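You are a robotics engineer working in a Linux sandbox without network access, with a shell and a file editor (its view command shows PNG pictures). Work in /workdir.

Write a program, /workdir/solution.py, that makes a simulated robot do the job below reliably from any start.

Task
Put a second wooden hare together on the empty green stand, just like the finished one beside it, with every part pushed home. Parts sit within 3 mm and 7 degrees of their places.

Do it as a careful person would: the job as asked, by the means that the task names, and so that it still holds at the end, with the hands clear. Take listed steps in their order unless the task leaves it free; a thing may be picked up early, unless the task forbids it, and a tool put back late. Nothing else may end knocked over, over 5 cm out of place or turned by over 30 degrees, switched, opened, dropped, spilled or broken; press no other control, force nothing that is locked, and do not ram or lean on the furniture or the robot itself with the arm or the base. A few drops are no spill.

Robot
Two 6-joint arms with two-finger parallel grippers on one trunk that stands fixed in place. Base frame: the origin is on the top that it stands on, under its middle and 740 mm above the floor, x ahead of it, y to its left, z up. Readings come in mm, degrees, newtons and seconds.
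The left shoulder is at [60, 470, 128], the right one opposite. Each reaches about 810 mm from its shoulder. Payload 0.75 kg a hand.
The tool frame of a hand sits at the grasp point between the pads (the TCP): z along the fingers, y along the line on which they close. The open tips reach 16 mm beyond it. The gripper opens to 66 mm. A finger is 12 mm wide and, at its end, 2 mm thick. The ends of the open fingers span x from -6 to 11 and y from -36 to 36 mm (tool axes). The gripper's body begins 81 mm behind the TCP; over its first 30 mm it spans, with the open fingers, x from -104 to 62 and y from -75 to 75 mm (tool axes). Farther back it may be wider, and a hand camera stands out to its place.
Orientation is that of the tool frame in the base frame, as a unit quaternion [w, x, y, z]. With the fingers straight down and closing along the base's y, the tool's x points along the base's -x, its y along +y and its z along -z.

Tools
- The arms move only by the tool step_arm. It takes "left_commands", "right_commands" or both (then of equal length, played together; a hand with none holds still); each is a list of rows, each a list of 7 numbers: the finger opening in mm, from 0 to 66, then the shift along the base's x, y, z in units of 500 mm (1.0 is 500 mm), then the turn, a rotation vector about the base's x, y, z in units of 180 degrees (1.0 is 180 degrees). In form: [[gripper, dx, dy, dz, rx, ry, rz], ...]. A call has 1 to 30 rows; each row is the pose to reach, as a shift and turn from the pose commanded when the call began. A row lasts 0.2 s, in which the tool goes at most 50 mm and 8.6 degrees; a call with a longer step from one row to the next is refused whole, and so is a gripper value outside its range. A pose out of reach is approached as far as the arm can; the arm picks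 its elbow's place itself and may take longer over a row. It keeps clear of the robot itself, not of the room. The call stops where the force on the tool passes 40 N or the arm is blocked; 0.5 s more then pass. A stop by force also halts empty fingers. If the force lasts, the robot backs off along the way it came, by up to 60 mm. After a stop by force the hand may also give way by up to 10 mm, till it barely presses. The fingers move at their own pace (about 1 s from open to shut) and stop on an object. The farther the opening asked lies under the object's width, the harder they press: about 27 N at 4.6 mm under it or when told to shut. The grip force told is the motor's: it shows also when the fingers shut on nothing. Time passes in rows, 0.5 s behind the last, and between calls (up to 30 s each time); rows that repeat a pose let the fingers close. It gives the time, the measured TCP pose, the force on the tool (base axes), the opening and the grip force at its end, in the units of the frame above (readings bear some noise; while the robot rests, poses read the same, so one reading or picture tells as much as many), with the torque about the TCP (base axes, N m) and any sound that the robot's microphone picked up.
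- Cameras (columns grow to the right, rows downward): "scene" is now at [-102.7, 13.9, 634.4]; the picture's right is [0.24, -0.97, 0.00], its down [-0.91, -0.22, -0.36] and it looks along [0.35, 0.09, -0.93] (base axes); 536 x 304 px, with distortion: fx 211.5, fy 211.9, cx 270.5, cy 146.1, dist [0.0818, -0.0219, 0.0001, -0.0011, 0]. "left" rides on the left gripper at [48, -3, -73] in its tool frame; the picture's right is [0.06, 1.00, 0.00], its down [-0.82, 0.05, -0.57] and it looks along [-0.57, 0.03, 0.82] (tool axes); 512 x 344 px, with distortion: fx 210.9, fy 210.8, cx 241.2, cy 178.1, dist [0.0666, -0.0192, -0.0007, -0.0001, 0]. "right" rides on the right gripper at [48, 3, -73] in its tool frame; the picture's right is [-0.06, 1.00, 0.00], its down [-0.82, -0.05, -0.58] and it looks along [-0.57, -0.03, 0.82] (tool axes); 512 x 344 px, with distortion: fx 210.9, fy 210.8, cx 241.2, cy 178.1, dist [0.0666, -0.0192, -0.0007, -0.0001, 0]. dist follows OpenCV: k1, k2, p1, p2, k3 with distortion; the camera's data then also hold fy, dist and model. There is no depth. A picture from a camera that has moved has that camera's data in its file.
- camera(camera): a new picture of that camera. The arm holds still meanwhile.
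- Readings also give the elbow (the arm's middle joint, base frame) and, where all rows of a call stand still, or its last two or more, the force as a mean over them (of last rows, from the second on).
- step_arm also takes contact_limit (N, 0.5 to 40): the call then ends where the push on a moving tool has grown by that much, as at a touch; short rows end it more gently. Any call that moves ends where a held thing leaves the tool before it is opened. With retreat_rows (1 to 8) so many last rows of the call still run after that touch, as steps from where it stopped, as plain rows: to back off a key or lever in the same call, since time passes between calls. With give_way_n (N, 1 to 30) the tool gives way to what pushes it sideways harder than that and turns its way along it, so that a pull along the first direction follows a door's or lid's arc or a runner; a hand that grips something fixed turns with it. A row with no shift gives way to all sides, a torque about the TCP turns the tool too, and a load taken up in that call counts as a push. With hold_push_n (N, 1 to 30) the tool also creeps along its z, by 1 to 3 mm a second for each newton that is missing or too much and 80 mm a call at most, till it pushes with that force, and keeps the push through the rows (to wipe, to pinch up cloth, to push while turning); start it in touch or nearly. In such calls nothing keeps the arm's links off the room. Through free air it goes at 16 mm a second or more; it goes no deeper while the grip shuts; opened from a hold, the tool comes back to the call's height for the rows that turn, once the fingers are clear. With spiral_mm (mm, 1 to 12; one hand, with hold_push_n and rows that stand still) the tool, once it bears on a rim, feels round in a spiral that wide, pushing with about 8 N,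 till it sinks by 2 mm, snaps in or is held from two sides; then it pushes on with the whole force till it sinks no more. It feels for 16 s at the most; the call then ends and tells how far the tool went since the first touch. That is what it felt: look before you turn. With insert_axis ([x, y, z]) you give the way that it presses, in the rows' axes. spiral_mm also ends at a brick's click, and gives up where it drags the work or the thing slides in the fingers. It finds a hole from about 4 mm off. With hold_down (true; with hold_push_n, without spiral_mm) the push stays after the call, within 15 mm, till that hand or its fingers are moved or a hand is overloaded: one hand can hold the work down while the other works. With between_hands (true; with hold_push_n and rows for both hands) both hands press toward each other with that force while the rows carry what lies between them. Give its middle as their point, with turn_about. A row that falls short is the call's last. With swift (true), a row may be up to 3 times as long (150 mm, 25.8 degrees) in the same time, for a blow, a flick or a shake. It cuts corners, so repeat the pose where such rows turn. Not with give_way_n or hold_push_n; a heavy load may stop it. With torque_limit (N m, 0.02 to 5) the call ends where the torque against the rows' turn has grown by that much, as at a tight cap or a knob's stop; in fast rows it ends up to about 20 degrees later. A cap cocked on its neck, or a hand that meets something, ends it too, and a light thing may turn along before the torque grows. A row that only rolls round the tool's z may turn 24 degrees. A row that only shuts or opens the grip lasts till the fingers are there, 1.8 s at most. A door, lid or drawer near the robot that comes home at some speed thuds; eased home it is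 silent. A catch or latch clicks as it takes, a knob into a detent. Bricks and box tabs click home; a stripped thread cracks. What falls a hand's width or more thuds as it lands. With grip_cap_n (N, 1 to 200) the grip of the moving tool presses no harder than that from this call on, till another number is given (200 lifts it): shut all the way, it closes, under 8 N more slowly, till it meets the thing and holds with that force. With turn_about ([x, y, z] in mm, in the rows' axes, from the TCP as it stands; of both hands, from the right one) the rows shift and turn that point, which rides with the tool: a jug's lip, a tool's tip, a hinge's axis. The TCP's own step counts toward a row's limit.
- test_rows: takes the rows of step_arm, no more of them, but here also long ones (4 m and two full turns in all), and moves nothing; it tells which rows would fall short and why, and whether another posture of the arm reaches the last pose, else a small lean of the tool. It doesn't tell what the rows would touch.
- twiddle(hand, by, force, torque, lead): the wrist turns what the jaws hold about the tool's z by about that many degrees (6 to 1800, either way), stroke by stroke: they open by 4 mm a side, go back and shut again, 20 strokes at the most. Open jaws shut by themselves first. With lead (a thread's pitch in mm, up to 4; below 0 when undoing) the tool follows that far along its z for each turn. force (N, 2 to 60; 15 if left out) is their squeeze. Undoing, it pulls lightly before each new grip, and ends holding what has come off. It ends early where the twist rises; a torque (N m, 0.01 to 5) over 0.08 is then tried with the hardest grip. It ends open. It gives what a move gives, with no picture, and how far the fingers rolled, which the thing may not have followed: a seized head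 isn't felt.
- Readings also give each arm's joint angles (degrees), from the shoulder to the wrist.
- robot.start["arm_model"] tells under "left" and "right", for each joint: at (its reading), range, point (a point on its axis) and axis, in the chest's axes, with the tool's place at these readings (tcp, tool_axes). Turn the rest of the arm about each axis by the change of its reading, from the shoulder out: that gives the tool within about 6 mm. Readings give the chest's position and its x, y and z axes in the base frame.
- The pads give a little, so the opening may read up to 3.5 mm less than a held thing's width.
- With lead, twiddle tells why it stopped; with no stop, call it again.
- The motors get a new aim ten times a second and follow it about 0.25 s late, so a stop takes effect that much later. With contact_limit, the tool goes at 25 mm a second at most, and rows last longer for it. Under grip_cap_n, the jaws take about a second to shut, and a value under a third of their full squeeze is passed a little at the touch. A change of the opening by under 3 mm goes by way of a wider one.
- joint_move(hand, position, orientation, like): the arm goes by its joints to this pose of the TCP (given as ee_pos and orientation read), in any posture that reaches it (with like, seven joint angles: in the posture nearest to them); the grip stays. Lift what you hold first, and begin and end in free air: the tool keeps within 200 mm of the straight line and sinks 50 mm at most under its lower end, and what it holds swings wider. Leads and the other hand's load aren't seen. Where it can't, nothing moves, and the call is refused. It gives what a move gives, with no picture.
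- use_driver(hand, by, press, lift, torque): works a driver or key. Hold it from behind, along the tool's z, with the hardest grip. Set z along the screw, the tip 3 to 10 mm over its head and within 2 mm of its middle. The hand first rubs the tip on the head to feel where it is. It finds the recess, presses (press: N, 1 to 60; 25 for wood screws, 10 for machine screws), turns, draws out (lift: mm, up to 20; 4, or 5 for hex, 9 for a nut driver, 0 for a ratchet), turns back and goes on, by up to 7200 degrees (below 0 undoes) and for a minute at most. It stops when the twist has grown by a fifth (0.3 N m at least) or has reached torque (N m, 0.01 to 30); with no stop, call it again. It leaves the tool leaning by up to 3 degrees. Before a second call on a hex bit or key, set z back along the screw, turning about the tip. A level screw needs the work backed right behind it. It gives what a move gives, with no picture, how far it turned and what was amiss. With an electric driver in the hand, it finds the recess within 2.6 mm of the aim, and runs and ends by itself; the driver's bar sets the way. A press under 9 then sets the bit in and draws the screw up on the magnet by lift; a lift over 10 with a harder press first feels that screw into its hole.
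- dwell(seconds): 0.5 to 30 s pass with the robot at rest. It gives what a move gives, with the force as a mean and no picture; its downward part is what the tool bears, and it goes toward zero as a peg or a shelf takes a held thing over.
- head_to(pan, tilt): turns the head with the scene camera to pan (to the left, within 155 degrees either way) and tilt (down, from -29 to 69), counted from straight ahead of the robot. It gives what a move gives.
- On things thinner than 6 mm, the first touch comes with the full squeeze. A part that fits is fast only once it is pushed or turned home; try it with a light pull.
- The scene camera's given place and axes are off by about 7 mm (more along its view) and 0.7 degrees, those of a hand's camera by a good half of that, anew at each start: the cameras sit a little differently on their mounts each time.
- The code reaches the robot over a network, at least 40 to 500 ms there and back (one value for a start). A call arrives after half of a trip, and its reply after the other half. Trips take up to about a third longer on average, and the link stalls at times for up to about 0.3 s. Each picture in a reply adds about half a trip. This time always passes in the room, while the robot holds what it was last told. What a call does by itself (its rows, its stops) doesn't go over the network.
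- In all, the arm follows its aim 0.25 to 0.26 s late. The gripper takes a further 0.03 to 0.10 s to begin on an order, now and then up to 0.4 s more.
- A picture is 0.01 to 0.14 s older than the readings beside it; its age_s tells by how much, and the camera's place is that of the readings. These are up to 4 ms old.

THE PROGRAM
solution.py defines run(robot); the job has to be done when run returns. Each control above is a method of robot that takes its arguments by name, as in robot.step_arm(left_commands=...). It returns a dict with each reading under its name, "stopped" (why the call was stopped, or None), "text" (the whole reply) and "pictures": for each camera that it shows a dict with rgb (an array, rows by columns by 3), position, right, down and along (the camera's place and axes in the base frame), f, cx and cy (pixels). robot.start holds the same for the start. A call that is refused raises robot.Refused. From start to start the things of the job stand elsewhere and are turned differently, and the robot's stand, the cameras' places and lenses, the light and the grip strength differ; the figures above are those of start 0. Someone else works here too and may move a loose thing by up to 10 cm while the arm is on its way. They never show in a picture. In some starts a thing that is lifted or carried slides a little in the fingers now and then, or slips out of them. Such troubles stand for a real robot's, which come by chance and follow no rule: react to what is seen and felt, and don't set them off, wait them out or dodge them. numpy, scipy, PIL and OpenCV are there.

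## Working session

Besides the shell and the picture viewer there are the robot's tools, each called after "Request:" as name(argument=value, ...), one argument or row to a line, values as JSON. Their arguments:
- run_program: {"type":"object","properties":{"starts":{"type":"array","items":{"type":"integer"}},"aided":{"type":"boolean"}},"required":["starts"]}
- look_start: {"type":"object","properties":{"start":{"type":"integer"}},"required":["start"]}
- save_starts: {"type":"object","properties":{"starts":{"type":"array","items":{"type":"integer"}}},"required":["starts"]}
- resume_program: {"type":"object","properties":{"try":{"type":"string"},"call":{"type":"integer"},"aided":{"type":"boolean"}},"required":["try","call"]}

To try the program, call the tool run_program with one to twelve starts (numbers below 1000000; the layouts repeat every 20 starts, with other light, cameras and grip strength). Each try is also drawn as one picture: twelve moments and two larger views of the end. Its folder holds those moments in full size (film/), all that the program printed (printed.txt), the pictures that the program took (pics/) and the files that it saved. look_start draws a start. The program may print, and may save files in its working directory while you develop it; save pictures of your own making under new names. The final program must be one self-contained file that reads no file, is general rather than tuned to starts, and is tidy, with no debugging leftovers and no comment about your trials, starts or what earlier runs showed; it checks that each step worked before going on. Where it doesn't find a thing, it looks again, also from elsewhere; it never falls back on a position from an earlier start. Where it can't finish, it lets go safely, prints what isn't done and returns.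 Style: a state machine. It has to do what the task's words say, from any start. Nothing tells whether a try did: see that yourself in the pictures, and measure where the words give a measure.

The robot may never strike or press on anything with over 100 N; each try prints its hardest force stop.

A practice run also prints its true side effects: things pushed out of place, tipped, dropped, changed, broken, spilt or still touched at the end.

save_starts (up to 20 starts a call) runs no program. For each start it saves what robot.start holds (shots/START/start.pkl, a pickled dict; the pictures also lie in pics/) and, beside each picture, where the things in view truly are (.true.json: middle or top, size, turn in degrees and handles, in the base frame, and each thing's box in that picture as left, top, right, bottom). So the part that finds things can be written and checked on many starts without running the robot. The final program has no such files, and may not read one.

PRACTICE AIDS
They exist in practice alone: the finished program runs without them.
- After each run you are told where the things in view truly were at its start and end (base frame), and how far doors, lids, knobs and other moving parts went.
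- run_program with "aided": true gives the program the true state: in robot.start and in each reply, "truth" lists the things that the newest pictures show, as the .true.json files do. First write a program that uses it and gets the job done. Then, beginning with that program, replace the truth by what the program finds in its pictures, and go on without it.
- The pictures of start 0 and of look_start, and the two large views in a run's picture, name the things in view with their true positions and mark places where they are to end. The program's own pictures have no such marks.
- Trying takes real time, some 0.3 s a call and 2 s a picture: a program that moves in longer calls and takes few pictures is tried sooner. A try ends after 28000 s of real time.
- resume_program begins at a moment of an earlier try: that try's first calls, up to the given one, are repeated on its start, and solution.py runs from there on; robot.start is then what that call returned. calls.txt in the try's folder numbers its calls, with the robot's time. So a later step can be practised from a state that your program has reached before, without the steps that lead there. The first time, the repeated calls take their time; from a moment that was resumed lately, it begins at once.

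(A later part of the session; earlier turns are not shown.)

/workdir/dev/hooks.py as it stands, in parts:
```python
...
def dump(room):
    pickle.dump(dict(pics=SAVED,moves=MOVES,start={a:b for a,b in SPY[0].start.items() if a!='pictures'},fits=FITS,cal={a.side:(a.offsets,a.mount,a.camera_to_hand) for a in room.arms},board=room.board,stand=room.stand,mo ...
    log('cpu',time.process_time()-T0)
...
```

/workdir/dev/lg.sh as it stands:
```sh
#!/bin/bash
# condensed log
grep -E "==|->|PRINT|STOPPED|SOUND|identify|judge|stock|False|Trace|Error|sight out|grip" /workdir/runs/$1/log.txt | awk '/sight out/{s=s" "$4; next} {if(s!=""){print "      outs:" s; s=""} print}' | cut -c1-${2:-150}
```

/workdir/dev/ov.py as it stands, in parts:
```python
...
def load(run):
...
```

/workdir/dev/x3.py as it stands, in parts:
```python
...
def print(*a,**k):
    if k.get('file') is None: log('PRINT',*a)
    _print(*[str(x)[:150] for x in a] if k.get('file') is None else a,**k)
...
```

```bash
cd /workdir; dev/lg.sh 019_start34 170 | head -150
```

```text
[0] == survey t=0 cpu=0 
[57]    identify ear at [157. 129.  40.] [156.2 129.   19.3] h-3.8 t1.0 0.60/101 pic[21, 22] 0.7s
[63]    identify ear at [156.  77.  40.] [156.2  77.2  19.4] h-1.8 t0.5 0.68/152 pic[23, 24] 0.5s
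[68]    identify egg at [216.  92.  18.] [217.9  89.5  16.7] h64.5 t0.7 0.39/324 pic[25, 26] 1.5s
[72]    identify collar at [ 244. -256.   18.] [ 245.7 -270.8    9.3] h86.0 t0.8 0.71/183 pic[27, 28] 1.0s
[76]    identify body at [ 168. -244.   18.] [ 213.6 -214.    26.1] h-59.6 t87.9 0.13/353 pic[29, 30] 3.2s
[76]    identify arm at [ 168. -244.   18.] [ 164.8 -255.9   18.2] h-6.4 t69.1 0.24/131 pic[29, 30] 1.2s
[76]    identify head at [ 168. -244.   18.] [ 176.  -241.1    6. ] h-167.8 t0.8 0.61/275 pic[29, 30] 2.7s
[80]    identify body at [ 164. -336.   18.] [ 151.6 -334.7    5.6] h-116.8 t0.2 0.55/377 pic[31, 32] 3.3s
[80]    identify arm at [ 164. -336.   18.] [ 170.8 -365.5   35.3] h64.4 t7.7 0.27/113 pic[31, 32] 1.2s
[84]    identify feet at [ 252. -168.   18.] [ 245.3 -174.     5.7] h160.0 t0.7 0.50/284 pic[33, 34] 1.1s
[88]    identify arm at [ 336. -148.   12.] [ 336.3 -142.2   30.5] h172.9 t0.0 0.60/148 pic[35, 36] 1.3s
[93]    identify arm at [  60. -160.   12.] [  63.2 -158.1   30.4] h126.1 t0.2 0.57/151 pic[37, 38] 1.2s
[93] == choose t=250 cpu=79 
[96]   stock pic 39 lost [] missing []
[96]   -> feet [ 245.3 -174.     5.7] h160.0 t0.7 right w 42 open 60 cost 0.0 0.0 z [-0.01  0.01 -1.  ]
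[96] == pick t=259 cpu=80 feet
[105]    STOPPED stopped in row 1 (right hand): the force on the tool passed its limit at 40 N (the readings are from after the stop); the commanded pose is now the measu
[105]    grip 0.0 -> 51.3
[106]    grip 60.4 -> 60.4
[106] PRINT Setback: the grip missed the feet
[106] == recover t=274 cpu=81 feet
[107] == choose t=277 cpu=81 
[111]   stock pic 42 lost [] missing ['feet']
[116]    identify feet at [ 240. -188.   18.] [ 242.9 -177.9    6.2] h157.7 t0.1 0.43/263 pic[43, 44] 0.8s
[116]   -> feet [ 242.9 -177.9    6.2] h157.7 t0.1 right w 42 open 60 cost 0.0 0.0 z [-0.  0. -1.]
[116] == pick t=299 cpu=85 feet
[125]    grip 0.0 -> 41.4
[127] == carry t=319 cpu=86 feet
[127]   -> (0, 0) False
[127] == approach t=319 cpu=86 feet
      outs: 36.46
[132] == line_up t=361 cpu=117 feet
      outs: 25.75 30.52
[138] == enter t=366 cpu=117 feet
      outs: 21.13
[151] == push_home t=378 cpu=118 feet
      outs: 0.87 0.89 0.50
[176]    grip 52.0 -> 52.1
[177] == check t=406 cpu=276 feet
[179]    judge feet 0 out 0.46 0.62/368 pic[62, 63] 0.1s
[179] == choose t=406 cpu=276 
[184]   stock pic 64 lost [] missing []
[184]   -> egg [217.9  89.5  16.7] h64.5 t0.7 left w 26 open 44 cost 0.0 0.0 z [-0.45  0.2  -0.87]
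[184] == pick t=422 cpu=279 egg
[196]    grip 0.0 -> 23.6
[198] == carry t=447 cpu=280 egg
[198]   -> (0, 180) False
[198] == approach t=447 cpu=280 egg
      outs: 24.47
[203] == line_up t=462 cpu=283 egg
      outs: 15.38
[206] == enter t=465 cpu=284 egg
      outs: 4.73
[220] == push_home t=482 cpu=285 egg
      outs: -0.31
[228]    grip 39.6 -> 39.5
[229] == check t=495 cpu=286 egg
[231]    judge egg 0 out -0.17 0.53/331 pic[76, 77] 0.1s
[231] == choose t=495 cpu=286 
[235]   stock pic 78 lost [] missing []
[235]   -> body [ 151.6 -334.7    5.6] h-116.8 t0.2 right w 44 open 62 cost 0.2 0.0 z [-0.  0. -1.]
[235] == pick t=512 cpu=290 body
[245]    grip 0.0 -> 42.9
[247] == carry t=530 cpu=291 body
[247]   -> (0, 0) False
[247] == approach t=530 cpu=291 body
      outs: 26.28
[252] == line_up t=550 cpu=298 body
      outs: 17.25 22.75
[258] == enter t=556 cpu=299 body
      outs: 10.19
[273] == push_home t=573 cpu=299 body
      outs: 1.05 0.87 0.83
[295]    grip 58.9 -> 59.3
[296] == check t=602 cpu=301 body
[298]    judge body 0 out 0.36 0.49/363 pic[96, 97] 0.2s
[298] == choose t=602 cpu=302 
[303]   stock pic 98 lost [] missing []
[303]   -> arm [  63.2 -158.1   30.4] h126.1 t0.2 right w 17 open 35 cost 1.2 0.0 z [ 0.21  0.16 -0.97]
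[303] == pick t=622 cpu=306 arm
[313]    grip 0.0 -> 16.3
[315] == carry t=643 cpu=307 arm
[315]   -> (0, 0) False
[315] == approach t=643 cpu=307 arm
      outs: 28.65
[321] == line_up t=663 cpu=312 arm
      outs: 16.04 18.99
[327] == enter t=669 cpu=313 arm
      outs: 10.03
[346] == line_up t=693 cpu=313 arm
      outs: 21.03
[349] == enter t=695 cpu=314 arm
      outs: 8.97
[358] == push_home t=705 cpu=314 arm
      outs: 0.13
[365]    grip 32.3 -> 32.3
[366] == check t=717 cpu=315 arm
[368]    judge arm 0 out 0.61 0.61/65 pic[116, 117] 0.2s
[368] == choose t=717 cpu=315 
[373]   stock pic 118 lost [] missing []
[373]   -> arm [ 336.3 -142.2   30.5] h172.9 t0.0 right w 17 open 35 cost 0.0 0.0 z [ 0.06  0.5  -0.87]
[373] == pick t=734 cpu=318 arm
[382]    grip 0.0 -> 16.3
[384] == carry t=751 cpu=318 arm
[384]   -> (1, 0) False
[384] == approach t=751 cpu=318 arm
      outs: 32.18
[389] == line_up t=761 cpu=320 arm
      outs: 18.11
[392] == enter t=765 cpu=320 arm
      outs: 9.78
[402] == line_up t=778 cpu=321 arm
      outs: 21.88
[405] == enter t=780 cpu=321 arm
      outs: 8.79
[420] == push_home t=915 cpu=357 arm
      outs: 1.29
[428]    grip 32.3 -> 32.3
[429] == check t=928 cpu=358 arm
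[431]    judge arm 1 out 1.39 0.69/43 pic[134, 135] 0.2s
[431] == choose t=928 cpu=358 
[436]   stock pic 136 lost [] missing []
[436]   -> collar [ 245.7 -270.8    9.3] h86.0 t0.8 right w 30 open 48 cost 0.0 0.4 z [ 0.    0.01 -1.  ]
[436] == pick t=943 cpu=360 collar
[440]    loose False [ 1.07 -4.   -0.01  0.   -0.   -0.  ] 0.02/179 pic[138]
[441] == choose t=954 cpu=360 
[444]   stock pic 139 lost [] missing ['collar']
[449]    identify collar at [ 252. -204.   18.] [ 250.9 -206.5   10. ] h98.9 t0.1 0.72/160 pic[140, 141] 1.0s
[449]   -> collar [ 250.9 -206.5   10. ] h98.9 t0.1 right w 30 open 48 cost 0.0 0.0 z [ 0. -0. -1.]
[449] == pick t=973 cpu=364 collar
[459]    grip 0.0 -> 28.5
[461] == carry t=996 cpu=365 collar
[461]   -> (0, 0) False
[461] == approach t=996 cpu=365 collar
      outs: 34.67
[466] == line_up t=1010 cpu=367 collar
      outs: 19.81 25.80
[472] == enter t=1016 cpu=367 collar
      outs: 14.94
[485] == push_home t=1032 cpu=368 collar
      outs: -0.45
[498]    grip 44.5 -> 44.5
[499] == check t=1051 cpu=369 collar
[501]    judge collar 0 out 0.08 0.61/182 pic[155, 156] 0.3s
[501] == choose t=1051 cpu=369 
[506]   stock pic 157 lost [] missing []
[506]   -> head [ 176.  -241.1    6. ] h-167.8 t0.8 right w 46 open 64 cost 0.0 0.0 z [ 0.24  0.06 -0.97]
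[506] == pick t=1066 cpu=371 head
[516]    grip 0.0 -> 44.1
```

```bash
cd /workdir; sed -n '/^\[96\] == pick/,/^\[184\] == pick/p' runs/019_start34/log.txt | cut -c1-190; grep -E "hare \[" runs/019_start34/log.txt | awk '{gsub(/[\[\]]/," "); if ($3*$3+$4*$4>9) print}' | cut -c1-120
```

```text
[96] == pick t=259 cpu=80 feet
[99]    loose True [ 0.14 -0.36  0.27 -0.4  -0.14 -0.04] 0.67/245 pic[40]
[101]    loose True [ 0.24  0.13  0.15 -0.15  0.21  0.03] 0.59/293 pic[41]
[104]    creep left -1.0 strain [0. 0. 0.] calls 3 F [-1.3 -3.1 17.6]
[105]    STOPPED stopped in row 1 (right hand): the force on the tool passed its limit at 40 N (the readings are from after the stop); the commanded pose is now the measured one
[105]    grip 0.0 -> 51.3
[106]    grip 60.4 -> 60.4
[106] PRINT Setback: the grip missed the feet
[106] == recover t=274 cpu=81 feet
[107] == choose t=277 cpu=81 
[111]   stock pic 42 lost [] missing ['feet']
[116]    identify feet at [ 240. -188.   18.] [ 242.9 -177.9    6.2] h157.7 t0.1 0.43/263 pic[43, 44] 0.8s
[116]   inspect True
[116]   -> feet [ 242.9 -177.9    6.2] h157.7 t0.1 right w 42 open 60 cost 0.0 0.0 z [-0.  0. -1.]
[116] == pick t=299 cpu=85 feet
[119]    loose True [-0.85  0.06 -0.19 -0.13 -0.09 -0.06] 0.69/307 pic[45]
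[121]    loose True [ 0.08  0.17 -0.08  0.03 -0.22  0.03] 0.60/377 pic[46]
[124]    creep left -0.4 strain [0. 0. 0.] calls 3 F [-0.3  0.6  1.9]
[125]    grip 0.0 -> 41.4
[127]    held [ 0.51  0.63 -0.32  0.79 -0.19  3.05] 0.47/443 pic[47] w41.4 0.0s
[127] == carry t=319 cpu=86 feet
[127]   -> (0, 0) False
[127] == approach t=319 cpu=86 feet
[130]    watcher (array([-103.,  183.,  132.]), 'own', array([45.,  9., 93.])) 30.0s
[132]    hare [ 0.67  0.41  0.06  0.05  0.09 -0.15] 0.69/206 pic[49] 0.0s
[132]    hare [ 0.34  0.61 -1.23  0.15 -0.05  0.18] 0.54/167 pic[48] 0.0s
[132]    held [-0.02  0.02  0.02 -0.03  0.19 -0.36] 0.60/505 pic[48, 49] w41.4 0.1s
[132]    joint base 0.63/369 [ 0.01 -0.02  0.02  0.03  0.02  0.01] held 0.58/505 0.3s
[132]   sight out 36.46 aside [ 1.85 -1.02  0.  ] turn [-3.12  0.27  0.19]
[132] == line_up t=361 cpu=117 feet
[135]    hare [ 0.11 -0.21  0.3   0.02 -0.03  0.01] 0.72/207 pic[51] 0.0s
[135]    hare [ 0.31  0.97 -1.22  0.09  0.08  0.33] 0.48/155 pic[50] 0.0s
[135]    held [-0.01 -0.05 -0.01 -0.51 -0.22 -0.06] 0.61/507 pic[50, 51] w41.0 0.1s
[135]    joint base 0.63/358 [ 0.01 -0.02  0.01  0.03  0.    0.01] held 0.60/505 0.3s
[135]   sight out 25.75 aside [ 0.8  -2.41  0.  ] turn [-1.8   0.16 -0.32]
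[138]    hare [-0.24  0.11 -0.19  0.03  0.02 -0.03] 0.73/201 pic[53] 0.0s
[138]    hare [ 0.37  1.05 -0.83  0.15  0.04  0.54] 0.52/154 pic[52] 0.0s
[138]    held [-0.01  0.01 -0.03  0.25 -0.04 -0.04] 0.62/511 pic[52, 53] w41.0 0.1s
[138]    joint base 0.64/355 [ 0.02 -0.05  0.02  0.08 -0.01  0.02] held 0.60/508 0.3s
[138]   sight out 30.52 aside [-1.66 -0.35  0.  ] turn [-0.3   0.51  0.25]
[138] == enter t=366 cpu=117 feet
[140]    creep left -0.8 strain [-0.    0.   -0.34] calls 2 F [ 2.   5.7 -0.5]
[149]    creep left 0.2 strain [-0.    0.   -1.44] calls 5 F [ 1.7  4.  -0.3]
[151]    hare [-0.15 -1.15  0.09 -0.02  0.08  0.17] 0.65/242 pic[55] 0.0s
[151]    hare [ 0.69  0.77 -0.95  0.09  0.    0.04] 0.47/150 pic[54] 0.0s
[151]    held [-0.   -0.05 -0.01 -0.28 -0.02  0.03] 0.64/512 pic[54, 55] w41.0 0.1s
[151]    joint base 0.58/390 [ 0.01 -0.02  0.01  0.03  0.01  0.01] held 0.62/510 0.4s
[151]   sight out 21.13 aside [-0.06 -0.2   0.  ] turn [1.43 0.35 0.35]
[151] == push_home t=378 cpu=118 feet
[160]    creep left 3.8 strain [-0.02  0.01 -7.01] calls 9 F [ 0.1 -4.8  7. ]
[162]    hare [-0.39  0.35 -0.1   0.02 -0.07 -0.27] 0.69/291 pic[57] 0.0s
[162]    hare [ 0.82  0.43 -1.12  0.01  0.03  0.02] 0.50/139 pic[56] 0.0s
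[162]    held [-0.    0.02  0.    0.3   0.11 -0.11] 0.64/451 pic[56, 57] w41.0 0.1s
[162]    joint base 0.62/432 [ 0.01 -0.    0.   -0.    0.    0.  ] held 0.64/450 157.1s
[162]   sight out 0.87 aside [0.07 0.08 0.  ] turn [-0.26  0.11  0.15]
[165]    creep left 4.1 strain [ -0.03   0.03 -16.21] calls 3 F [-0.6 -6.6 13.8]
[167]    hare [ 0.19  0.75  0.1  -0.02  0.04 -0.1 ] 0.69/291 pic[59] 0.0s
[167]    hare [ 0.73  0.47 -1.09  0.07  0.02  0.24] 0.47/133 pic[58] 0.0s
[167]    held [ 0.    0.01 -0.    0.16  0.06 -0.  ] 0.63/452 pic[58, 59] w41.0 0.1s
[167]    joint base 0.62/429 [ 0.01  0.    0.   -0.    0.02  0.01] held 0.63/451 0.3s
[167]   sight out 0.89 aside [-0.03  0.11  0.  ] turn [-0.18 -0.   -0.05]
[172]    creep left 3.5 strain [ -0.07   0.05 -30.82] calls 5 F [-3.  -7.4 36.4]
[174]    hare [ 0.54  2.05 -0.4  -0.01 -0.05 -0.22] 0.69/293 pic[61] 0.0s
[174]    hare [ 0.62  0.41 -0.76  0.03  0.1   0.37] 0.49/130 pic[60] 0.0s
[174]    held [-0.   -0.02  0.02  0.05  0.02 -0.07] 0.63/448 pic[60, 61] w41.0 0.1s
[174]    joint base 0.63/424 [ 0.01 -0.    0.    0.    0.01  0.01] held 0.63/447 0.3s
[174]   sight out 0.50 aside [0.02 0.17 0.  ] turn [ 0.61 -0.14  0.16]
[176]    grip 52.0 -> 52.1
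[177] == check t=406 cpu=276 feet
[179]    hare [-3.67 -8.92  0.59  0.47 -0.11 -0.32] 0.69/555 pic[63] 0.3s
[179]    hare [ 0.58  0.75 -1.27 -0.28  0.11  0.25] 0.47/276 pic[62] 0.0s
[179]    judge feet 0 out 0.46 0.62/368 pic[62, 63] 0.1s
[179] == choose t=406 cpu=276 
[184]   stock pic 64 lost [] missing []
[184]   -> egg [217.9  89.5  16.7] h64.5 t0.7 left w 26 open 44 cost 0.0 0.0 z [-0.45  0.2  -0.87]
[184] == pick t=422 cpu=279 egg
 179     hare  -3.67 -8.92  0.59  0.47 -0.11 -0.32  0.69/555 pic 63  0.3s
 298     hare   -4.16 -12.51   0.01   0.01   0.26  -0.72  0.47/794 pic 97  0.5s
 609     hare  -3.07 -7.39 -1.01  0.27  0.98 -0.08  0.55/301 pic 190  0.2s
```

```bash
cd /workdir/dev; export OMP_NUM_THREADS=1; cat > mv.py <<'E'
"""python mv.py RUN from to : commands and readings"""
from lib import *
import pickle,sys,glob
np.set_printoptions(suppress=True,linewidth=220,precision=2)
D=pickle.load(open(f'/workdir/runs/{sys.argv[1]}/dump.pkl','rb')); a,b=map(int,sys.argv[2:4]); last={}
for n,k,r in D['moves']:
    side='left' if 'left_commands' in k else 'right'; rows=np.array(k[side+'_commands']); p=np.array(r[side+'_ee_pos']); q=np.delete(r[side+'_joint angles'],2)
    if a<=n<=b: print(n,side[0],len(rows),f'g{rows[-1,0]:.0f}','cmd',rows[-1,1:4]*500,rows[-1,4:]*180,'moved',p-last.get(side,(p,q))[0],'dq',q-last.get(side,(p,q))[1],'F',np.array(r[side+'_force']),f"w{r[side+'_gripper_width']:.1f}",'z',p[2],r['stopped'] or '')
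    last[side]=p,q
E
python mv.py 019_start34 97 107 | cut -c1-220; python mv.py 019_start34 117 126| cut -c1-220; python mv.py 019_start34 152 178| cut -c1-220
```

```text
97 r 21 g60 cmd [ -97.92  259.13 -222.04] [  0.82  -0.2  163.21] moved [ -95.1  259.  -218. ] dq [  50.4   21.3   19.4    1.2  -40.2 -112.8] F [0.4 1.  1.1] w60.0 z 67.0 
98 r 1 g60 cmd [0. 0. 0.] [0. 0. 0.] moved [-0.3 -0.5 -0.5] dq [ 0.   0.   0.1  0.  -0.1  0. ] F [0.1 0.4 1.6] w60.0 z 66.5 
100 r 5 g60 cmd [  0.13   1.85 -30.7 ] [-0.16 -1.24  0.44] moved [  0.4   2.3 -30.8] dq [ 0.7  3.6  1.9 -1.  -5.7  0.5] F [0.6 1.5 1.9] w60.0 z 35.7 
102 r 1 g60 cmd [ 0.17  0.37 -5.06] [ 0.97 -0.76 -0.2 ] moved [ 0.   1.  -5.1] dq [ 0.3  0.   1.3 -0.5 -2.4  0.8] F [0.6 0.8 1.9] w60.0 z 30.6 
103 r 1 g60 cmd [ 0.38 -0.73 -3.72] [ 0.53 -0.53 -0.15] moved [ 0.1 -0.2 -3.5] dq [ 0.   0.   0.8 -0.1 -1.6  0. ] F [0.4 0.3 1.4] w60.0 z 27.1 
104 r 1 g60 cmd [-0.6  -2.06 -9.64] [-1.24  0.55 -0.16] moved [-0.4 -0.8 -4.4] dq [ 0.1  0.5  0.3 -0.3 -0.6  0.3] F [-1.3 -3.1 17.6] w60.4 z 22.7 
105 r 1 g0 cmd [0. 0. 0.] [0. 0. 0.] moved [-0.1 -1.   0.2] dq [ 0.   0.   0.  -0.2  0.2  0.3] F [0.5 1.  0.5] w51.3 z 22.9 stopped in row 1 (right hand): the force on the tool passed its limit at 40 N (the readings are 
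106 r 1 g60 cmd [0. 0. 0.] [0. 0. 0.] moved [-0.5 -1.  -0.1] dq [ 0.   0.   0.   0.1  0.3 -0.2] F [ 0.  -0.6 -0.9] w60.4 z 22.8 
107 r 8 g60 cmd [ 1.63  2.65 54.47] [ 1.05 -0.68 -0.09] moved [ 0.4  0.1 46.9] dq [ 0.  -5.3 -3.6  0.   8.7  0. ] F [ 0.3  0.4 -3.5] w60.4 z 69.7 
117 l 20 g66 cmd [ 94.73 542.42 204.06] [ 8.25 11.99 82.26] moved [ 99.1 537.6 205.7] dq [-63.9 -61.9  48.8  -0.9  25.7  18.3] F [ 4.  -0.6  0.6] w66.1 z 291.2 
118 r 11 g60 cmd [ -94.52  251.68 -222.89] [  0.34  -0.03 -19.29] moved [ -95.9  249.6 -220.5] dq [ 49.8  19.8  21.5  -0.7 -40.3  70. ] F [ 0.4 -0.3  1.5] w60.0 z 68.8 
120 r 5 g60 cmd [  0.65   1.67 -30.7 ] [1.02 0.7  0.15] moved [  1.5   4.1 -30.3] dq [-0.4  3.9  1.5  1.  -5.4 -1.1] F [0.  0.3 2. ] w60.0 z 38.5 
122 r 1 g60 cmd [ 0.45  0.12 -0.75] [ 1.23 -0.74  0.04] moved [-0.6 -1.7 -6.4] dq [-0.1  0.   1.5  0.2 -2.4 -0.3] F [ 1.   3.1 -0.4] w60.0 z 32.1 
123 r 1 g60 cmd [ 0.46  0.81 -3.64] [ 0.95 -0.56 -0.52] moved [ 0.   0.4 -3.4] dq [ 0.   0.   0.9  0.  -1.8  0.3] F [ 1.2  3.5 -0.3] w60.0 z 28.7 
124 r 1 g60 cmd [ -0.73  -1.18 -11.08] [-1.11  0.67  0.45] moved [ 0.3 -0.3 -5.6] dq [-0.1  0.9  0.1  0.1 -0.6 -0.3] F [-0.3  0.6  1.9] w60.0 z 23.1 
125 r 1 g0 cmd [0. 0. 0.] [0. 0. 0.] moved [-0.8 -2.7 -0.6] dq [-0.1 -0.1  0.2  0.   0.3 -0.3] F [-2.4 -2.3 10.9] w41.4 z 22.5 
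126 r 6 g0 cmd [ 2.91  4.56 32.21] [ 1.25 -0.8  -0.03] moved [ 1.6  3.  22.7] dq [ 0.  -2.3 -2.1  0.   4.2  0.1] F [ 1.   1.4 -2.3] w41.4 z 45.2 
152 r 1 g0 cmd [ 0.35 -2.09 -4.33] [-0.25 -0.99 -0.43] moved [ 0.4 -1.8 -3.9] dq [ 0.2  0.   0.9 -0.8 -1.   1.1] F [ 1.1  5.4 -0.5] w41.0 z 55.7 
153 r 1 g0 cmd [-1.1   0.12 -2.64] [ 0.29 -0.08  0.57] moved [-0.3 -0.1 -1.2] dq [ 0.1  0.   0.2 -0.1 -0.4  0. ] F [1.7 4.1 1.3] w41.0 z 54.5 
154 r 1 g0 cmd [-0.85  0.16 -2.61] [ 0.32 -0.08  0.16] moved [-0.4 -0.2 -4. ] dq [ 0.   0.   1.   0.  -1.3 -0.1] F [ 1.2  4.7 -1.3] w41.0 z 50.5 
155 r 1 g0 cmd [ 0.27  3.04 -6.88] [-2.49  0.61 -0.44] moved [-0.2  0.3 -1.6] dq [ 0.1  1.2 -1.9 -0.2  2.3  0.3] F [-1.2 -4.3 -0.9] w41.0 z 48.9 
156 r 1 g0 cmd [-0.55  1.06 -3.05] [-0.2   0.28 -0.11] moved [ 0.   0.7 -2.3] dq [ 0.   0.7 -0.6  0.   0.6  0. ] F [-0.3 -4.6 -0.5] w41.0 z 46.6 
157 r 1 g0 cmd [-0.09  0.5  -2.97] [-0.06  0.08 -0.02] moved [ 0.   0.  -2.7] dq [ 0.1  0.3  0.   0.  -0.2  0. ] F [ 0.5 -4.   1.3] w41.0 z 43.9 
158 r 1 g0 cmd [-0.05  0.55 -2.96] [-0.04  0.06 -0.02] moved [ 0.3  0.7 -4.2] dq [ 0.   0.6  0.   0.  -0.3  0. ] F [-1.1 -5.   1.6] w41.0 z 39.7 
159 r 1 g0 cmd [-0.28 -0.01 -2.93] [-0.19  0.13 -0.03] moved [-0.2  1.2 -0.5] dq [ 0.   0.1 -0.2  0.1 -0.2  0.1] F [-1.5 -6.3  5.3] w41.0 z 39.2 
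160 r 1 g0 cmd [-0.63 -2.57 -2.86] [-0.92  0.23  0.24] moved [0.  0.3 0. ] dq [-0.1  0.1 -0.2  0.2  0.2 -0.1] F [ 0.1 -4.8  7. ] w41.0 z 39.2 
163 r 1 g0 cmd [ 0.27  1.07 -2.11] [-0.12  0.02 -0.46] moved [0.  0.1 0. ] dq [0.  0.1 0.  0.  0.1 0. ] F [-0.5 -5.3  9. ] w41.0 z 39.2 
164 r 1 g0 cmd [-0.36 -1.45 -2.92] [-0.6   0.15 -0.17] moved [0.1 0.3 0.2] dq [ 0.   0.  -0.2  0.   0.1  0.2] F [-0.1 -5.8 12.8] w41.0 z 39.4 
165 r 1 g0 cmd [-0.69 -1.05 -2.92] [-0.49  0.24 -0.1 ] moved [0.  0.2 0. ] dq [ 0.   0.2 -0.2  0.   0.3  0.1] F [-0.6 -6.6 13.8] w41.0 z 39.4 
168 r 1 g0 cmd [ 0.32  1.28 -1.94] [-0.09  0.02  0.  ] moved [ 0.   0.4 -0.1] dq [ 0.   0.1 -0.3  0.   0.2  0. ] F [-1.9 -9.  17.4] w41.0 z 39.3 
169 r 1 g0 cmd [-0.31 -1.26 -2.93] [-0.55  0.14 -0.05] moved [0.  0.4 0.1] dq [ 0.   0.2 -0.3  0.   0.4  0. ] F [-1.  -8.5 19.5] w41.0 z 39.4 
170 r 1 g0 cmd [-0.29 -1.17 -2.89] [-0.52  0.13 -0.06] moved [ 0.   0.2 -0.1] dq [ 0.   0.1 -0.1  0.   0.   0. ] F [-1.  -7.1 21.1] w41.0 z 39.3 
171 r 1 g0 cmd [-0.54 -2.02 -4.69] [ 0.07 -0.01  0.01] moved [ 0.   0.4 -0.2] dq [ 0.  -0.1  0.1  0.1 -0.2  0. ] F [-1.3 -7.5 32.6] w41.0 z 39.1 
172 r 1 g0 cmd [-0.52 -1.99 -3.03] [-0.14  0.04 -0.05] moved [ 0.   0.1 -0.1] dq [ 0.  -0.3  0.6  0.  -0.9  0.1] F [-3.  -7.4 36.4] w41.0 z 39.0 
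175 r 1 g0 cmd [ 0.07 -0.05 30.82] [0. 0. 0.] moved [-2.3 -9.   1.3] dq [ 0.   0.  -0.1  0.   2.9  0. ] F [-0.3  0.9  2.8] w41.0 z 40.3 
176 r 1 g52 cmd [0. 0. 0.] [0. 0. 0.] moved [-0.8 -2.6  0.8] dq [ 0.   0.  -0.2  0.   1.   0.2] F [-0.9 -2.5  1.2] w52.1 z 41.1 
177 r 8 g52 cmd [ 1.8   7.61 59.27] [ 1.95 -0.51 -0.05] moved [ 0.3  6.4 46.7] dq [ 0.1 -2.5 -5.5  0.2  7.5  0.2] F [ 0.   1.7 -3. ] w52.1 z 87.8 
```

```bash
cd /workdir; for s in 29 34 39; do echo "--- $s"; dev/lg.sh 019_start$s 170 | grep -E "outs|judge|approach|PRINT|press|examine|review|set_down|False" | sed -e 's/\[[0-9]*\] == approach.* \([a-z]*\)$/\n\1:/' -e 's/ *outs://' -e 's/\[[0-9]*\] *judge [a-z]* [01] out \([-0-9.]*\) \([0-9./]*\).*/ J\1(\2)/' -e 's/\[[0-9]*\] == \([a-z]*\).*/ \1/' | tr '\n' ' ' | sed -e 's/  \([a-z]*:\)/\n\1/g'; echo; done; dev/lg.sh 019_start35 170 | sed -n '/== choose/,$p' | head -60
```

```text
--- 29
[113]   -> (0, 0) False
feet:  38.32  30.95  24.21  34.71  19.07  0.08  J0.51(0.58/315) [176]   -> (0, 0) False
egg:  24.11  13.60  4.77  -0.20  J-0.26(0.44/317) [219]   -> (0, 0) False
body:  39.66  16.90 20.19  15.91  28.81 22.51  12.04  0.71  J0.49(0.52/407) [286]   -> (0, 0) False
arm:  28.79  19.07  10.14  19.96  8.50  0.85  J0.24(0.47/42) [340]   -> (1, 0) False
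arm:  29.04  18.29  9.97  18.98  8.57  0.79  J0.41(0.73/53) [402]   -> (0, 0) False
collar:  42.52  26.75  19.99  27.36  20.63  33.62 28.23  20.56  30.89  20.46  28.70  15.19  -0.88  J-0.18(0.54/191) [524]   -> (0, 0) False
head:  22.12  21.48  11.01  24.28 17.39  11.68  20.84  12.16  24.06 22.74  11.55  22.90  4.41  0.26  J0.22(0.60/215) [638]   -> (0, 0) False
ear:  28.03  20.18  6.88  0.50  J0.28(0.76/110) [683]   -> (1, 0) False
ear:  23.34  20.79  10.42  16.39  8.13  -0.49  J0.10(0.61/43)  review  J0.07(0.59/236)  J0.04(0.61/242)  J0.32(0.53/309)  J-0.07(0.57/127)  J1.89(0.58/77)  J1.85(0.40/78)  J-0.36(0.39/258)  J-0.22(0.34/346)  J-0.25(0.46/170)  press  press  press  review  J0.03(0.58/228)  J0.10(0.55/232)  J0.33(0.53/320)  J-0.09(0.57/130)  J0.18(0.58/67)  J0.14(0.48/68)  J-0.32(0.38/287)  J-0.06(0.33/375)  J0.04(0.46/188) [787] PRINT The hare is complete. 
--- 34
[106] PRINT Setback: the grip missed the feet [127]   -> (0, 0) False
feet:  36.46  25.75 30.52  21.13  0.87 0.89 0.50  J0.46(0.62/368) [198]   -> (0, 180) False
egg:  24.47  15.38  4.73  -0.31  J-0.17(0.53/331) [247]   -> (0, 0) False
body:  26.28  17.25 22.75  10.19  1.05 0.87 0.83  J0.36(0.49/363) [315]   -> (0, 0) False
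arm:  28.65  16.04 18.99  10.03  21.03  8.97  0.13  J0.61(0.61/65) [384]   -> (1, 0) False
arm:  32.18  18.11  9.78  21.88  8.79  1.29  J1.39(0.69/43) [440]    loose False [ 1.07 -4.   -0.01  0.   -0.   -0.  ] 0.02/179 pic[138] [461]   -> (0, 0) False
collar:  34.67  19.81 25.80  14.94  -0.45  J0.08(0.61/182) [518]   -> (0, 0) False
head:  25.71  14.57 16.97  6.52  -0.06  J0.18(0.68/276) [572]   -> (1, 0) False
ear:  33.88  16.10  7.46  1.21 1.45 0.26  J-0.32(0.73/119) [627]   -> (0, 0) False
ear:  19.70  17.71  5.60  -0.50  J0.06(0.69/71)  review  J-0.16(0.54/205)  J-0.12(0.62/209)  J0.43(0.59/310)  J0.01(0.60/126)  J1.88(0.53/49)  J2.01(0.59/57)  J-0.37(0.46/307)  J-0.44(0.39/341)  J0.08(0.54/181)  press  press  press  review  J-0.17(0.58/204)  J0.10(0.62/213)  J0.53(0.57/318)  J0.03(0.59/125)  J0.40(0.56/46)  J-0.20(0.58/47)  J-0.42(0.48/302)  J-0.24(0.39/348)  J0.02(0.57/179) [714] PRINT The hare is complete. 
--- 39
[117]   -> (0, 0) False
feet:  47.47  32.36  21.99  1.75 1.32 1.14  J0.51(0.57/353) [179]   -> (0, 90) False
egg:  26.16  16.96  10.51  17.77 17.94  9.46  19.89  9.84  18.39  9.39  19.32 18.95  4.88  -0.46  J-0.05(0.51/340) [297]   -> (0, 0) False
body:  28.14  16.83 24.54  12.73  2.44 0.97 0.67  J0.42(0.45/411) [365]   -> (1, 0) False
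arm:  29.45  19.65  10.57  19.57  8.87  -0.08  J0.23(0.73/47) [434]   -> (0, 0) False
arm:  30.09  20.99  7.22  -0.05  J0.74(0.59/51) [482]   -> (0, 0) False
collar:  34.59  24.14  20.41  28.18  17.06  0.20  J-0.20(0.59/195) [542]   -> (0, 0) False
head:  18.99  21.40  7.97  -0.21  J0.07(0.63/319) [597]   -> (0, 0) False
ear:  27.76  16.26  6.46  0.02  J0.01(0.72/120) [645]   -> (1, 0) False
ear:  27.09  14.61  7.78  0.62  J0.12(0.74/41)  review  J0.29(0.69/238)  J0.19(0.70/240)  J0.31(0.55/328)  J-0.15(0.58/130)  J1.57(0.56/68)  J1.77(0.69/77)  J-0.19(0.34/274)  J-0.14(0.38/367)  J-0.08(0.53/215)  press  press  press  review  J0.21(0.59/254)  J0.21(0.67/260)  J0.39(0.54/357)  J-0.22(0.60/137)  J-0.03(0.59/43)  J0.31(0.66/53)  J-0.15(0.34/326)  J-0.09(0.38/385)  J-0.01(0.59/246) [727] PRINT The hare is complete. 
[97] == choose t=265 cpu=78 
[100]   stock pic 38 lost [('egg', array([ 82., 128.,  22.]))] missing ['egg']
[106]    identify egg at [ 72. 204.  12.] [ 75.4 187.7  12.9] h-35.2 t86.5 0.37/312 pic[39, 40] 1.7s
[106]   -> feet [366.8 281.   -0.6] h32.8 t0.3 left w 42 open 60 cost 0.0 0.0 z [ 0. -0. -1.]
[106] == pick t=293 cpu=84 feet
[116]    grip 0.0 -> 41.4
[118] == carry t=314 cpu=85 feet
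[118]   -> (0, 0) False
[118] == approach t=314 cpu=85 feet
[119]    STOPPED stopped in row 10 (left hand): the held thing left the tool; the commanded pose is now the measured one
[119] PRINT Setback: the feet slipped out of the fingers
[119] == recover t=318 cpu=85 feet
[120] == choose t=321 cpu=85 
[123]   stock pic 44 lost [] missing ['feet']
[128]    identify feet at [256.  64.  34.] [232.4  99.5  20.9] h-36.6 t2.8 0.21/229 pic[45, 46] 0.8s
[128]   inspect False
[133]    identify feet at [256.  84.  34.] [231.5  94.3  24.5] h-26.6 t3.6 0.20/255 pic[47, 48] 0.8s
[133]   inspect False
[158]    identify feet at [256.  80.  34.] [233.9  98.5  20.7] h-39.9 t8.3 0.24/209 pic[58, 59] 0.7s
[158]   -> feet [233.9  98.5  20.7] h-39.9 t8.3 left w 42 open 60 cost 0.7 2.8 z [ 0.12 -0.08 -0.99]
[158] == pick t=405 cpu=102 feet
[162]    loose False [ 0.78  0.12 -0.09  0.02  0.01  0.12] 0.09/286 pic[60]
[162] == choose t=423 cpu=103 
[166]   stock pic 61 lost [] missing ['feet']
[171]    identify feet at [256.  64.  34.] [259.9  55.7  23.1] h142.3 t10.9 0.25/200 pic[62, 63] 0.8s
[171]   -> feet [259.9  55.7  23.1] h142.3 t10.9 left w 42 open 60 cost 2.0 3.3 z [ 0.19  0.02 -0.98]
[171] == pick t=447 cpu=277 feet
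[173]    loose False [-0.93  0.43 -0.59 -0.02  0.04  0.04] 0.07/208 pic[64]
[173] == choose t=466 cpu=277 
[176]   stock pic 65 lost [] missing ['feet']
[181]    identify feet at [256.  64.  34.] [232.5  99.1  21.3] h-35.9 t2.0 0.20/258 pic[66, 67] 0.6s
[181]   inspect False
[186]    identify feet at [256.  84.  34.] [255.8  87.2  24.4] h-119.2 t4.8 0.19/269 pic[68, 69] 0.8s
[186]   inspect False
[211]    identify feet at [256.  80.  34.] [235.6  56.7  23.5] h20.5 t7.4 0.19/201 pic[79, 80] 0.8s
[211]   inspect False
[217]    identify feet at [ 40. -12.  12.] [ 17.8 -31.7   1.4] h64.9 t2.9 0.12/241 pic[81, 82] 0.5s
[217]   inspect False
[223]    identify feet at [ 456. -232.   12.] [ 474.3 -223.5   -1.8] h95.0 t7.1 0.08/281 pic[83, 84] 0.4s
[223]   inspect False
[227]    identify feet at [ 456. -392.   12.] [ 474.4 -381.6   -2.1] h95.6 t5.6 0.09/269 pic[85, 86] 0.6s
[227]   inspect False
[232]    identify feet at [452. 272.  12.] [459.4 275.4   0.3] h0.3 t0.8 0.09/264 pic[87, 88] 0.5s
[232]   inspect False
[232] == examine t=618 cpu=297 feet
[237]    judge feet 0 out -1.50 0.05/127 pic[89, 90] 0.8s
[237] == press t=634 cpu=300 feet
[237] == choose t=634 cpu=300 
[241]   stock pic 91 lost [] missing ['feet']
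[246]    identify feet at [256.  64.  34.] [260.   53.8  23.7] h155.6 t9.5 0.20/251 pic[92, 93] 0.6s
[246]   inspect False
[251]    identify feet at [256.  84.  34.] [233.1  96.6  21.1] h-33.7 t4.2 0.21/238 pic[94, 95] 0.6s
[251]   inspect False
[276]    identify feet at [256.  84.  34.] [257.3  78.3  24.5] h143.4 t8.3 0.22/236 pic[105, 106] 0.7s
[276]   -> feet [257.3  78.3  24.5] h143.4 t8.3 right w 42 open 60 cost 0.9 2.4 z [-0.07  0.17 -0.98]
[276] == pick t=731 cpu=317 feet
[278]    loose False [ 4.21 -5.15  0.02 -0.02 -0.05 -0.15] 0.06/265 pic[107]
[278] == choose t=744 cpu=318 
[281]   stock pic 108 lost [] missing ['feet']
[286]    identify feet at [256.  64.  34.] [256.7  88.1  23.4] h-130.1 t6.0 0.19/226 pic[109, 110] 0.5s
```

View /workdir/runs/019_start35/film.png

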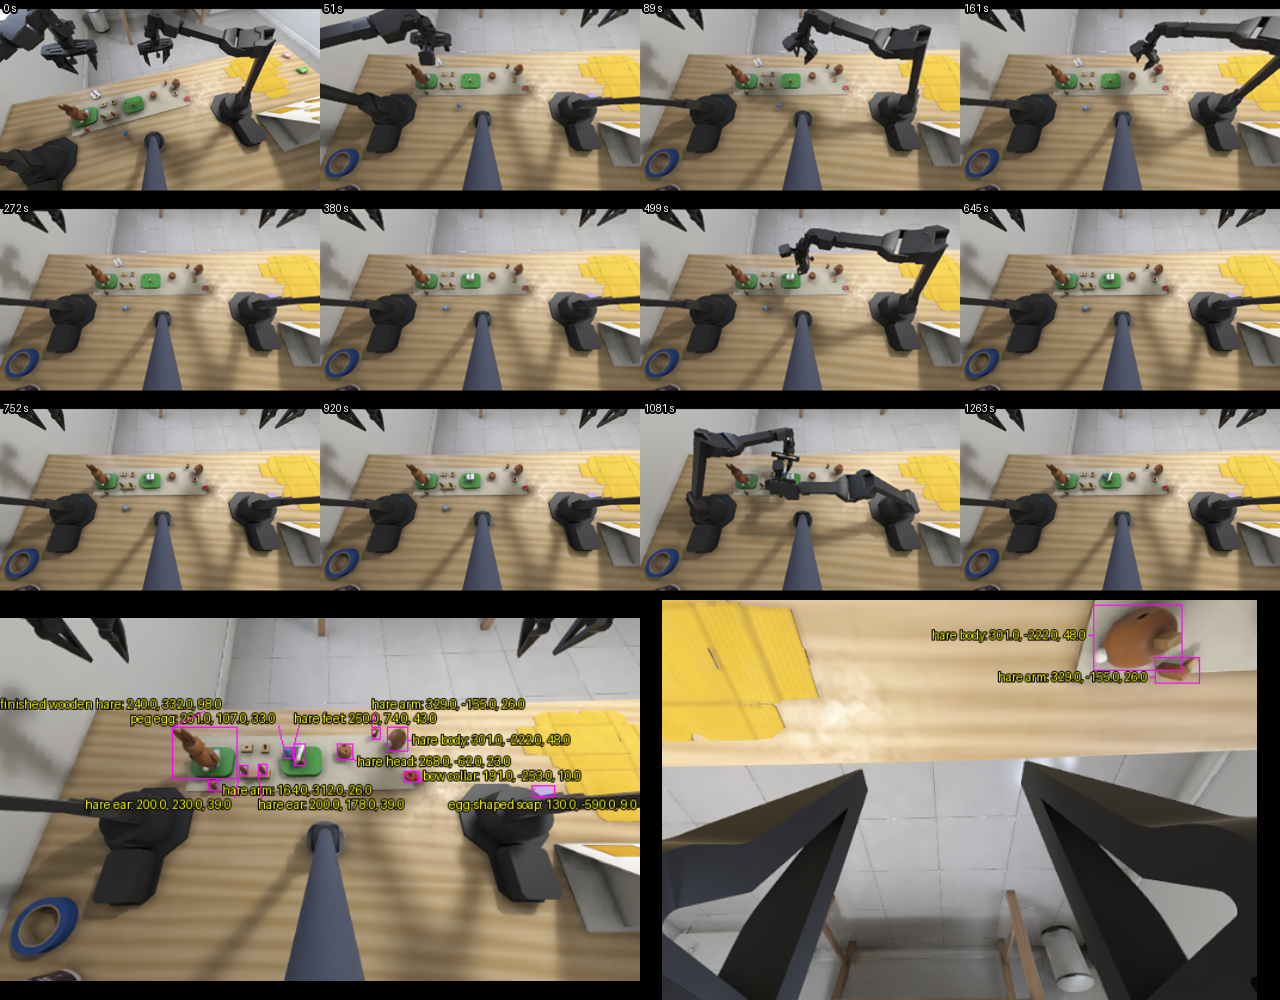

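```bash
cd /workdir/dev; export OMP_NUM_THREADS=1; python ov.py 3 019_start35 45b 46b 47b 48b 62b 63b; python mv.py 019_start35 110 121 | cut -c1-230; python - <<'E'
import pickle
D=pickle.load(open('/workdir/runs/019_start35/dump.pkl','rb'))
for i in (43,44,45,46): print(i,[t for t in D['pics'][i]['truth'] or [] if t['name']=='hare feet'])
E
```

```text
111 l 5 g60 cmd [ -1.9   -2.5  -29.07] [-0.5   0.25 -0.35] moved [ -2.6  -4.2 -28.8] dq [ 0.3  3.2  2.   1.  -4.9 -0.7] F [0.2 0.  2.4] w60.1 z 30.7 
113 l 1 g60 cmd [ 2.48  1.46 -7.04] [-0.15 -0.38 -0.05] moved [ 1.5 -0.1 -6.5] dq [-0.1  0.8  0.3  0.1 -1.4 -0.4] F [ 1.  -1.1  1.8] w60.1 z 24.2 
114 l 1 g60 cmd [ 2.66  0.58 -3.93] [-0.1  -0.74  0.  ] moved [ 2.9  0.9 -4. ] dq [-0.1  0.3  0.5 -0.2 -1.7 -0.3] F [ 1.2 -0.5  0.7] w60.1 z 20.2 
115 l 1 g60 cmd [-0.66 -1.3  -2.34] [-0.29  0.35  0.54] moved [-1.3 -0.2 -2.7] dq [ 0.   0.4  0.1  0.2 -0.1  0.1] F [-0.3  1.2  1.9] w60.1 z 17.5 
116 l 1 g0 cmd [0. 0. 0.] [0. 0. 0.] moved [ 0.4 -0.8  0.1] dq [ 0.   0.   0.   0.1 -0.2  0.4] F [-2.9  1.   3.4] w41.4 z 17.6 
117 l 6 g0 cmd [ 4.62 -3.26 32.73] [-0.87 -1.22 -0.18] moved [ 0.9 -0.9 20.9] dq [-0.1 -2.1 -1.9  0.   4.3 -0.1] F [ 0.2  0.2 -2.7] w41.4 z 38.5 
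119 l 10 g0 cmd [-145.29 -208.46   34.6 ] [  0.21   1.54 -33.83] moved [-141.4 -209.3   45.4] dq [ 34.9   7.3 -20.8   0.6  13.    1.7] F [-0.7  1.1 -0.6] w0.0 z 83.9 stopped in row 10 (left hand): the held thing left the tool; the
120 l 7 g0 cmd [ 0.44 -0.3  48.83] [-0.35 -0.04 -0.37] moved [-0.2 -0.5 39.1] dq [ 0.  -1.7 -5.3 -0.1  7.9  0.3] F [-0.1 -0.5 -2.6] w0.0 z 123.0 
121 l 14 g0 cmd [ 96.4  366.76 159.23] [ 3.43 -2.79  2.66] moved [100.1 361.9 172.3] dq [-57.2 -32.1   5.8  -2.7  26.8 -53.5] F [ 3.7 -1.4  2.7] w0.0 z 295.3 
43 [{'name': 'hare feet', 'centre': [383.0, 284.0, 26.0], 'size': [42.0, 61.0, 9.0], 'yaw': 123.0, 'tilt': 0, 'foot_top_z': [21.0, 30.0]}]
44 [{'name': 'hare feet', 'centre': [252.0, 69.0, 42.0], 'size': [42.0, 61.0, 9.0], 'yaw': 94.0, 'tilt': 31, 'foot_top_z': [22.0, 62.0]}]
45 [{'name': 'hare feet', 'centre': [252.0, 69.0, 42.0], 'size': [42.0, 61.0, 9.0], 'yaw': 94.0, 'tilt': 31, 'foot_top_z': [22.0, 62.0]}]
46 [{'name': 'hare feet', 'centre': [252.0, 69.0, 42.0], 'size': [42.0, 61.0, 9.0], 'yaw': 94.0, 'tilt': 31, 'foot_top_z': [22.0, 62.0]}]
```

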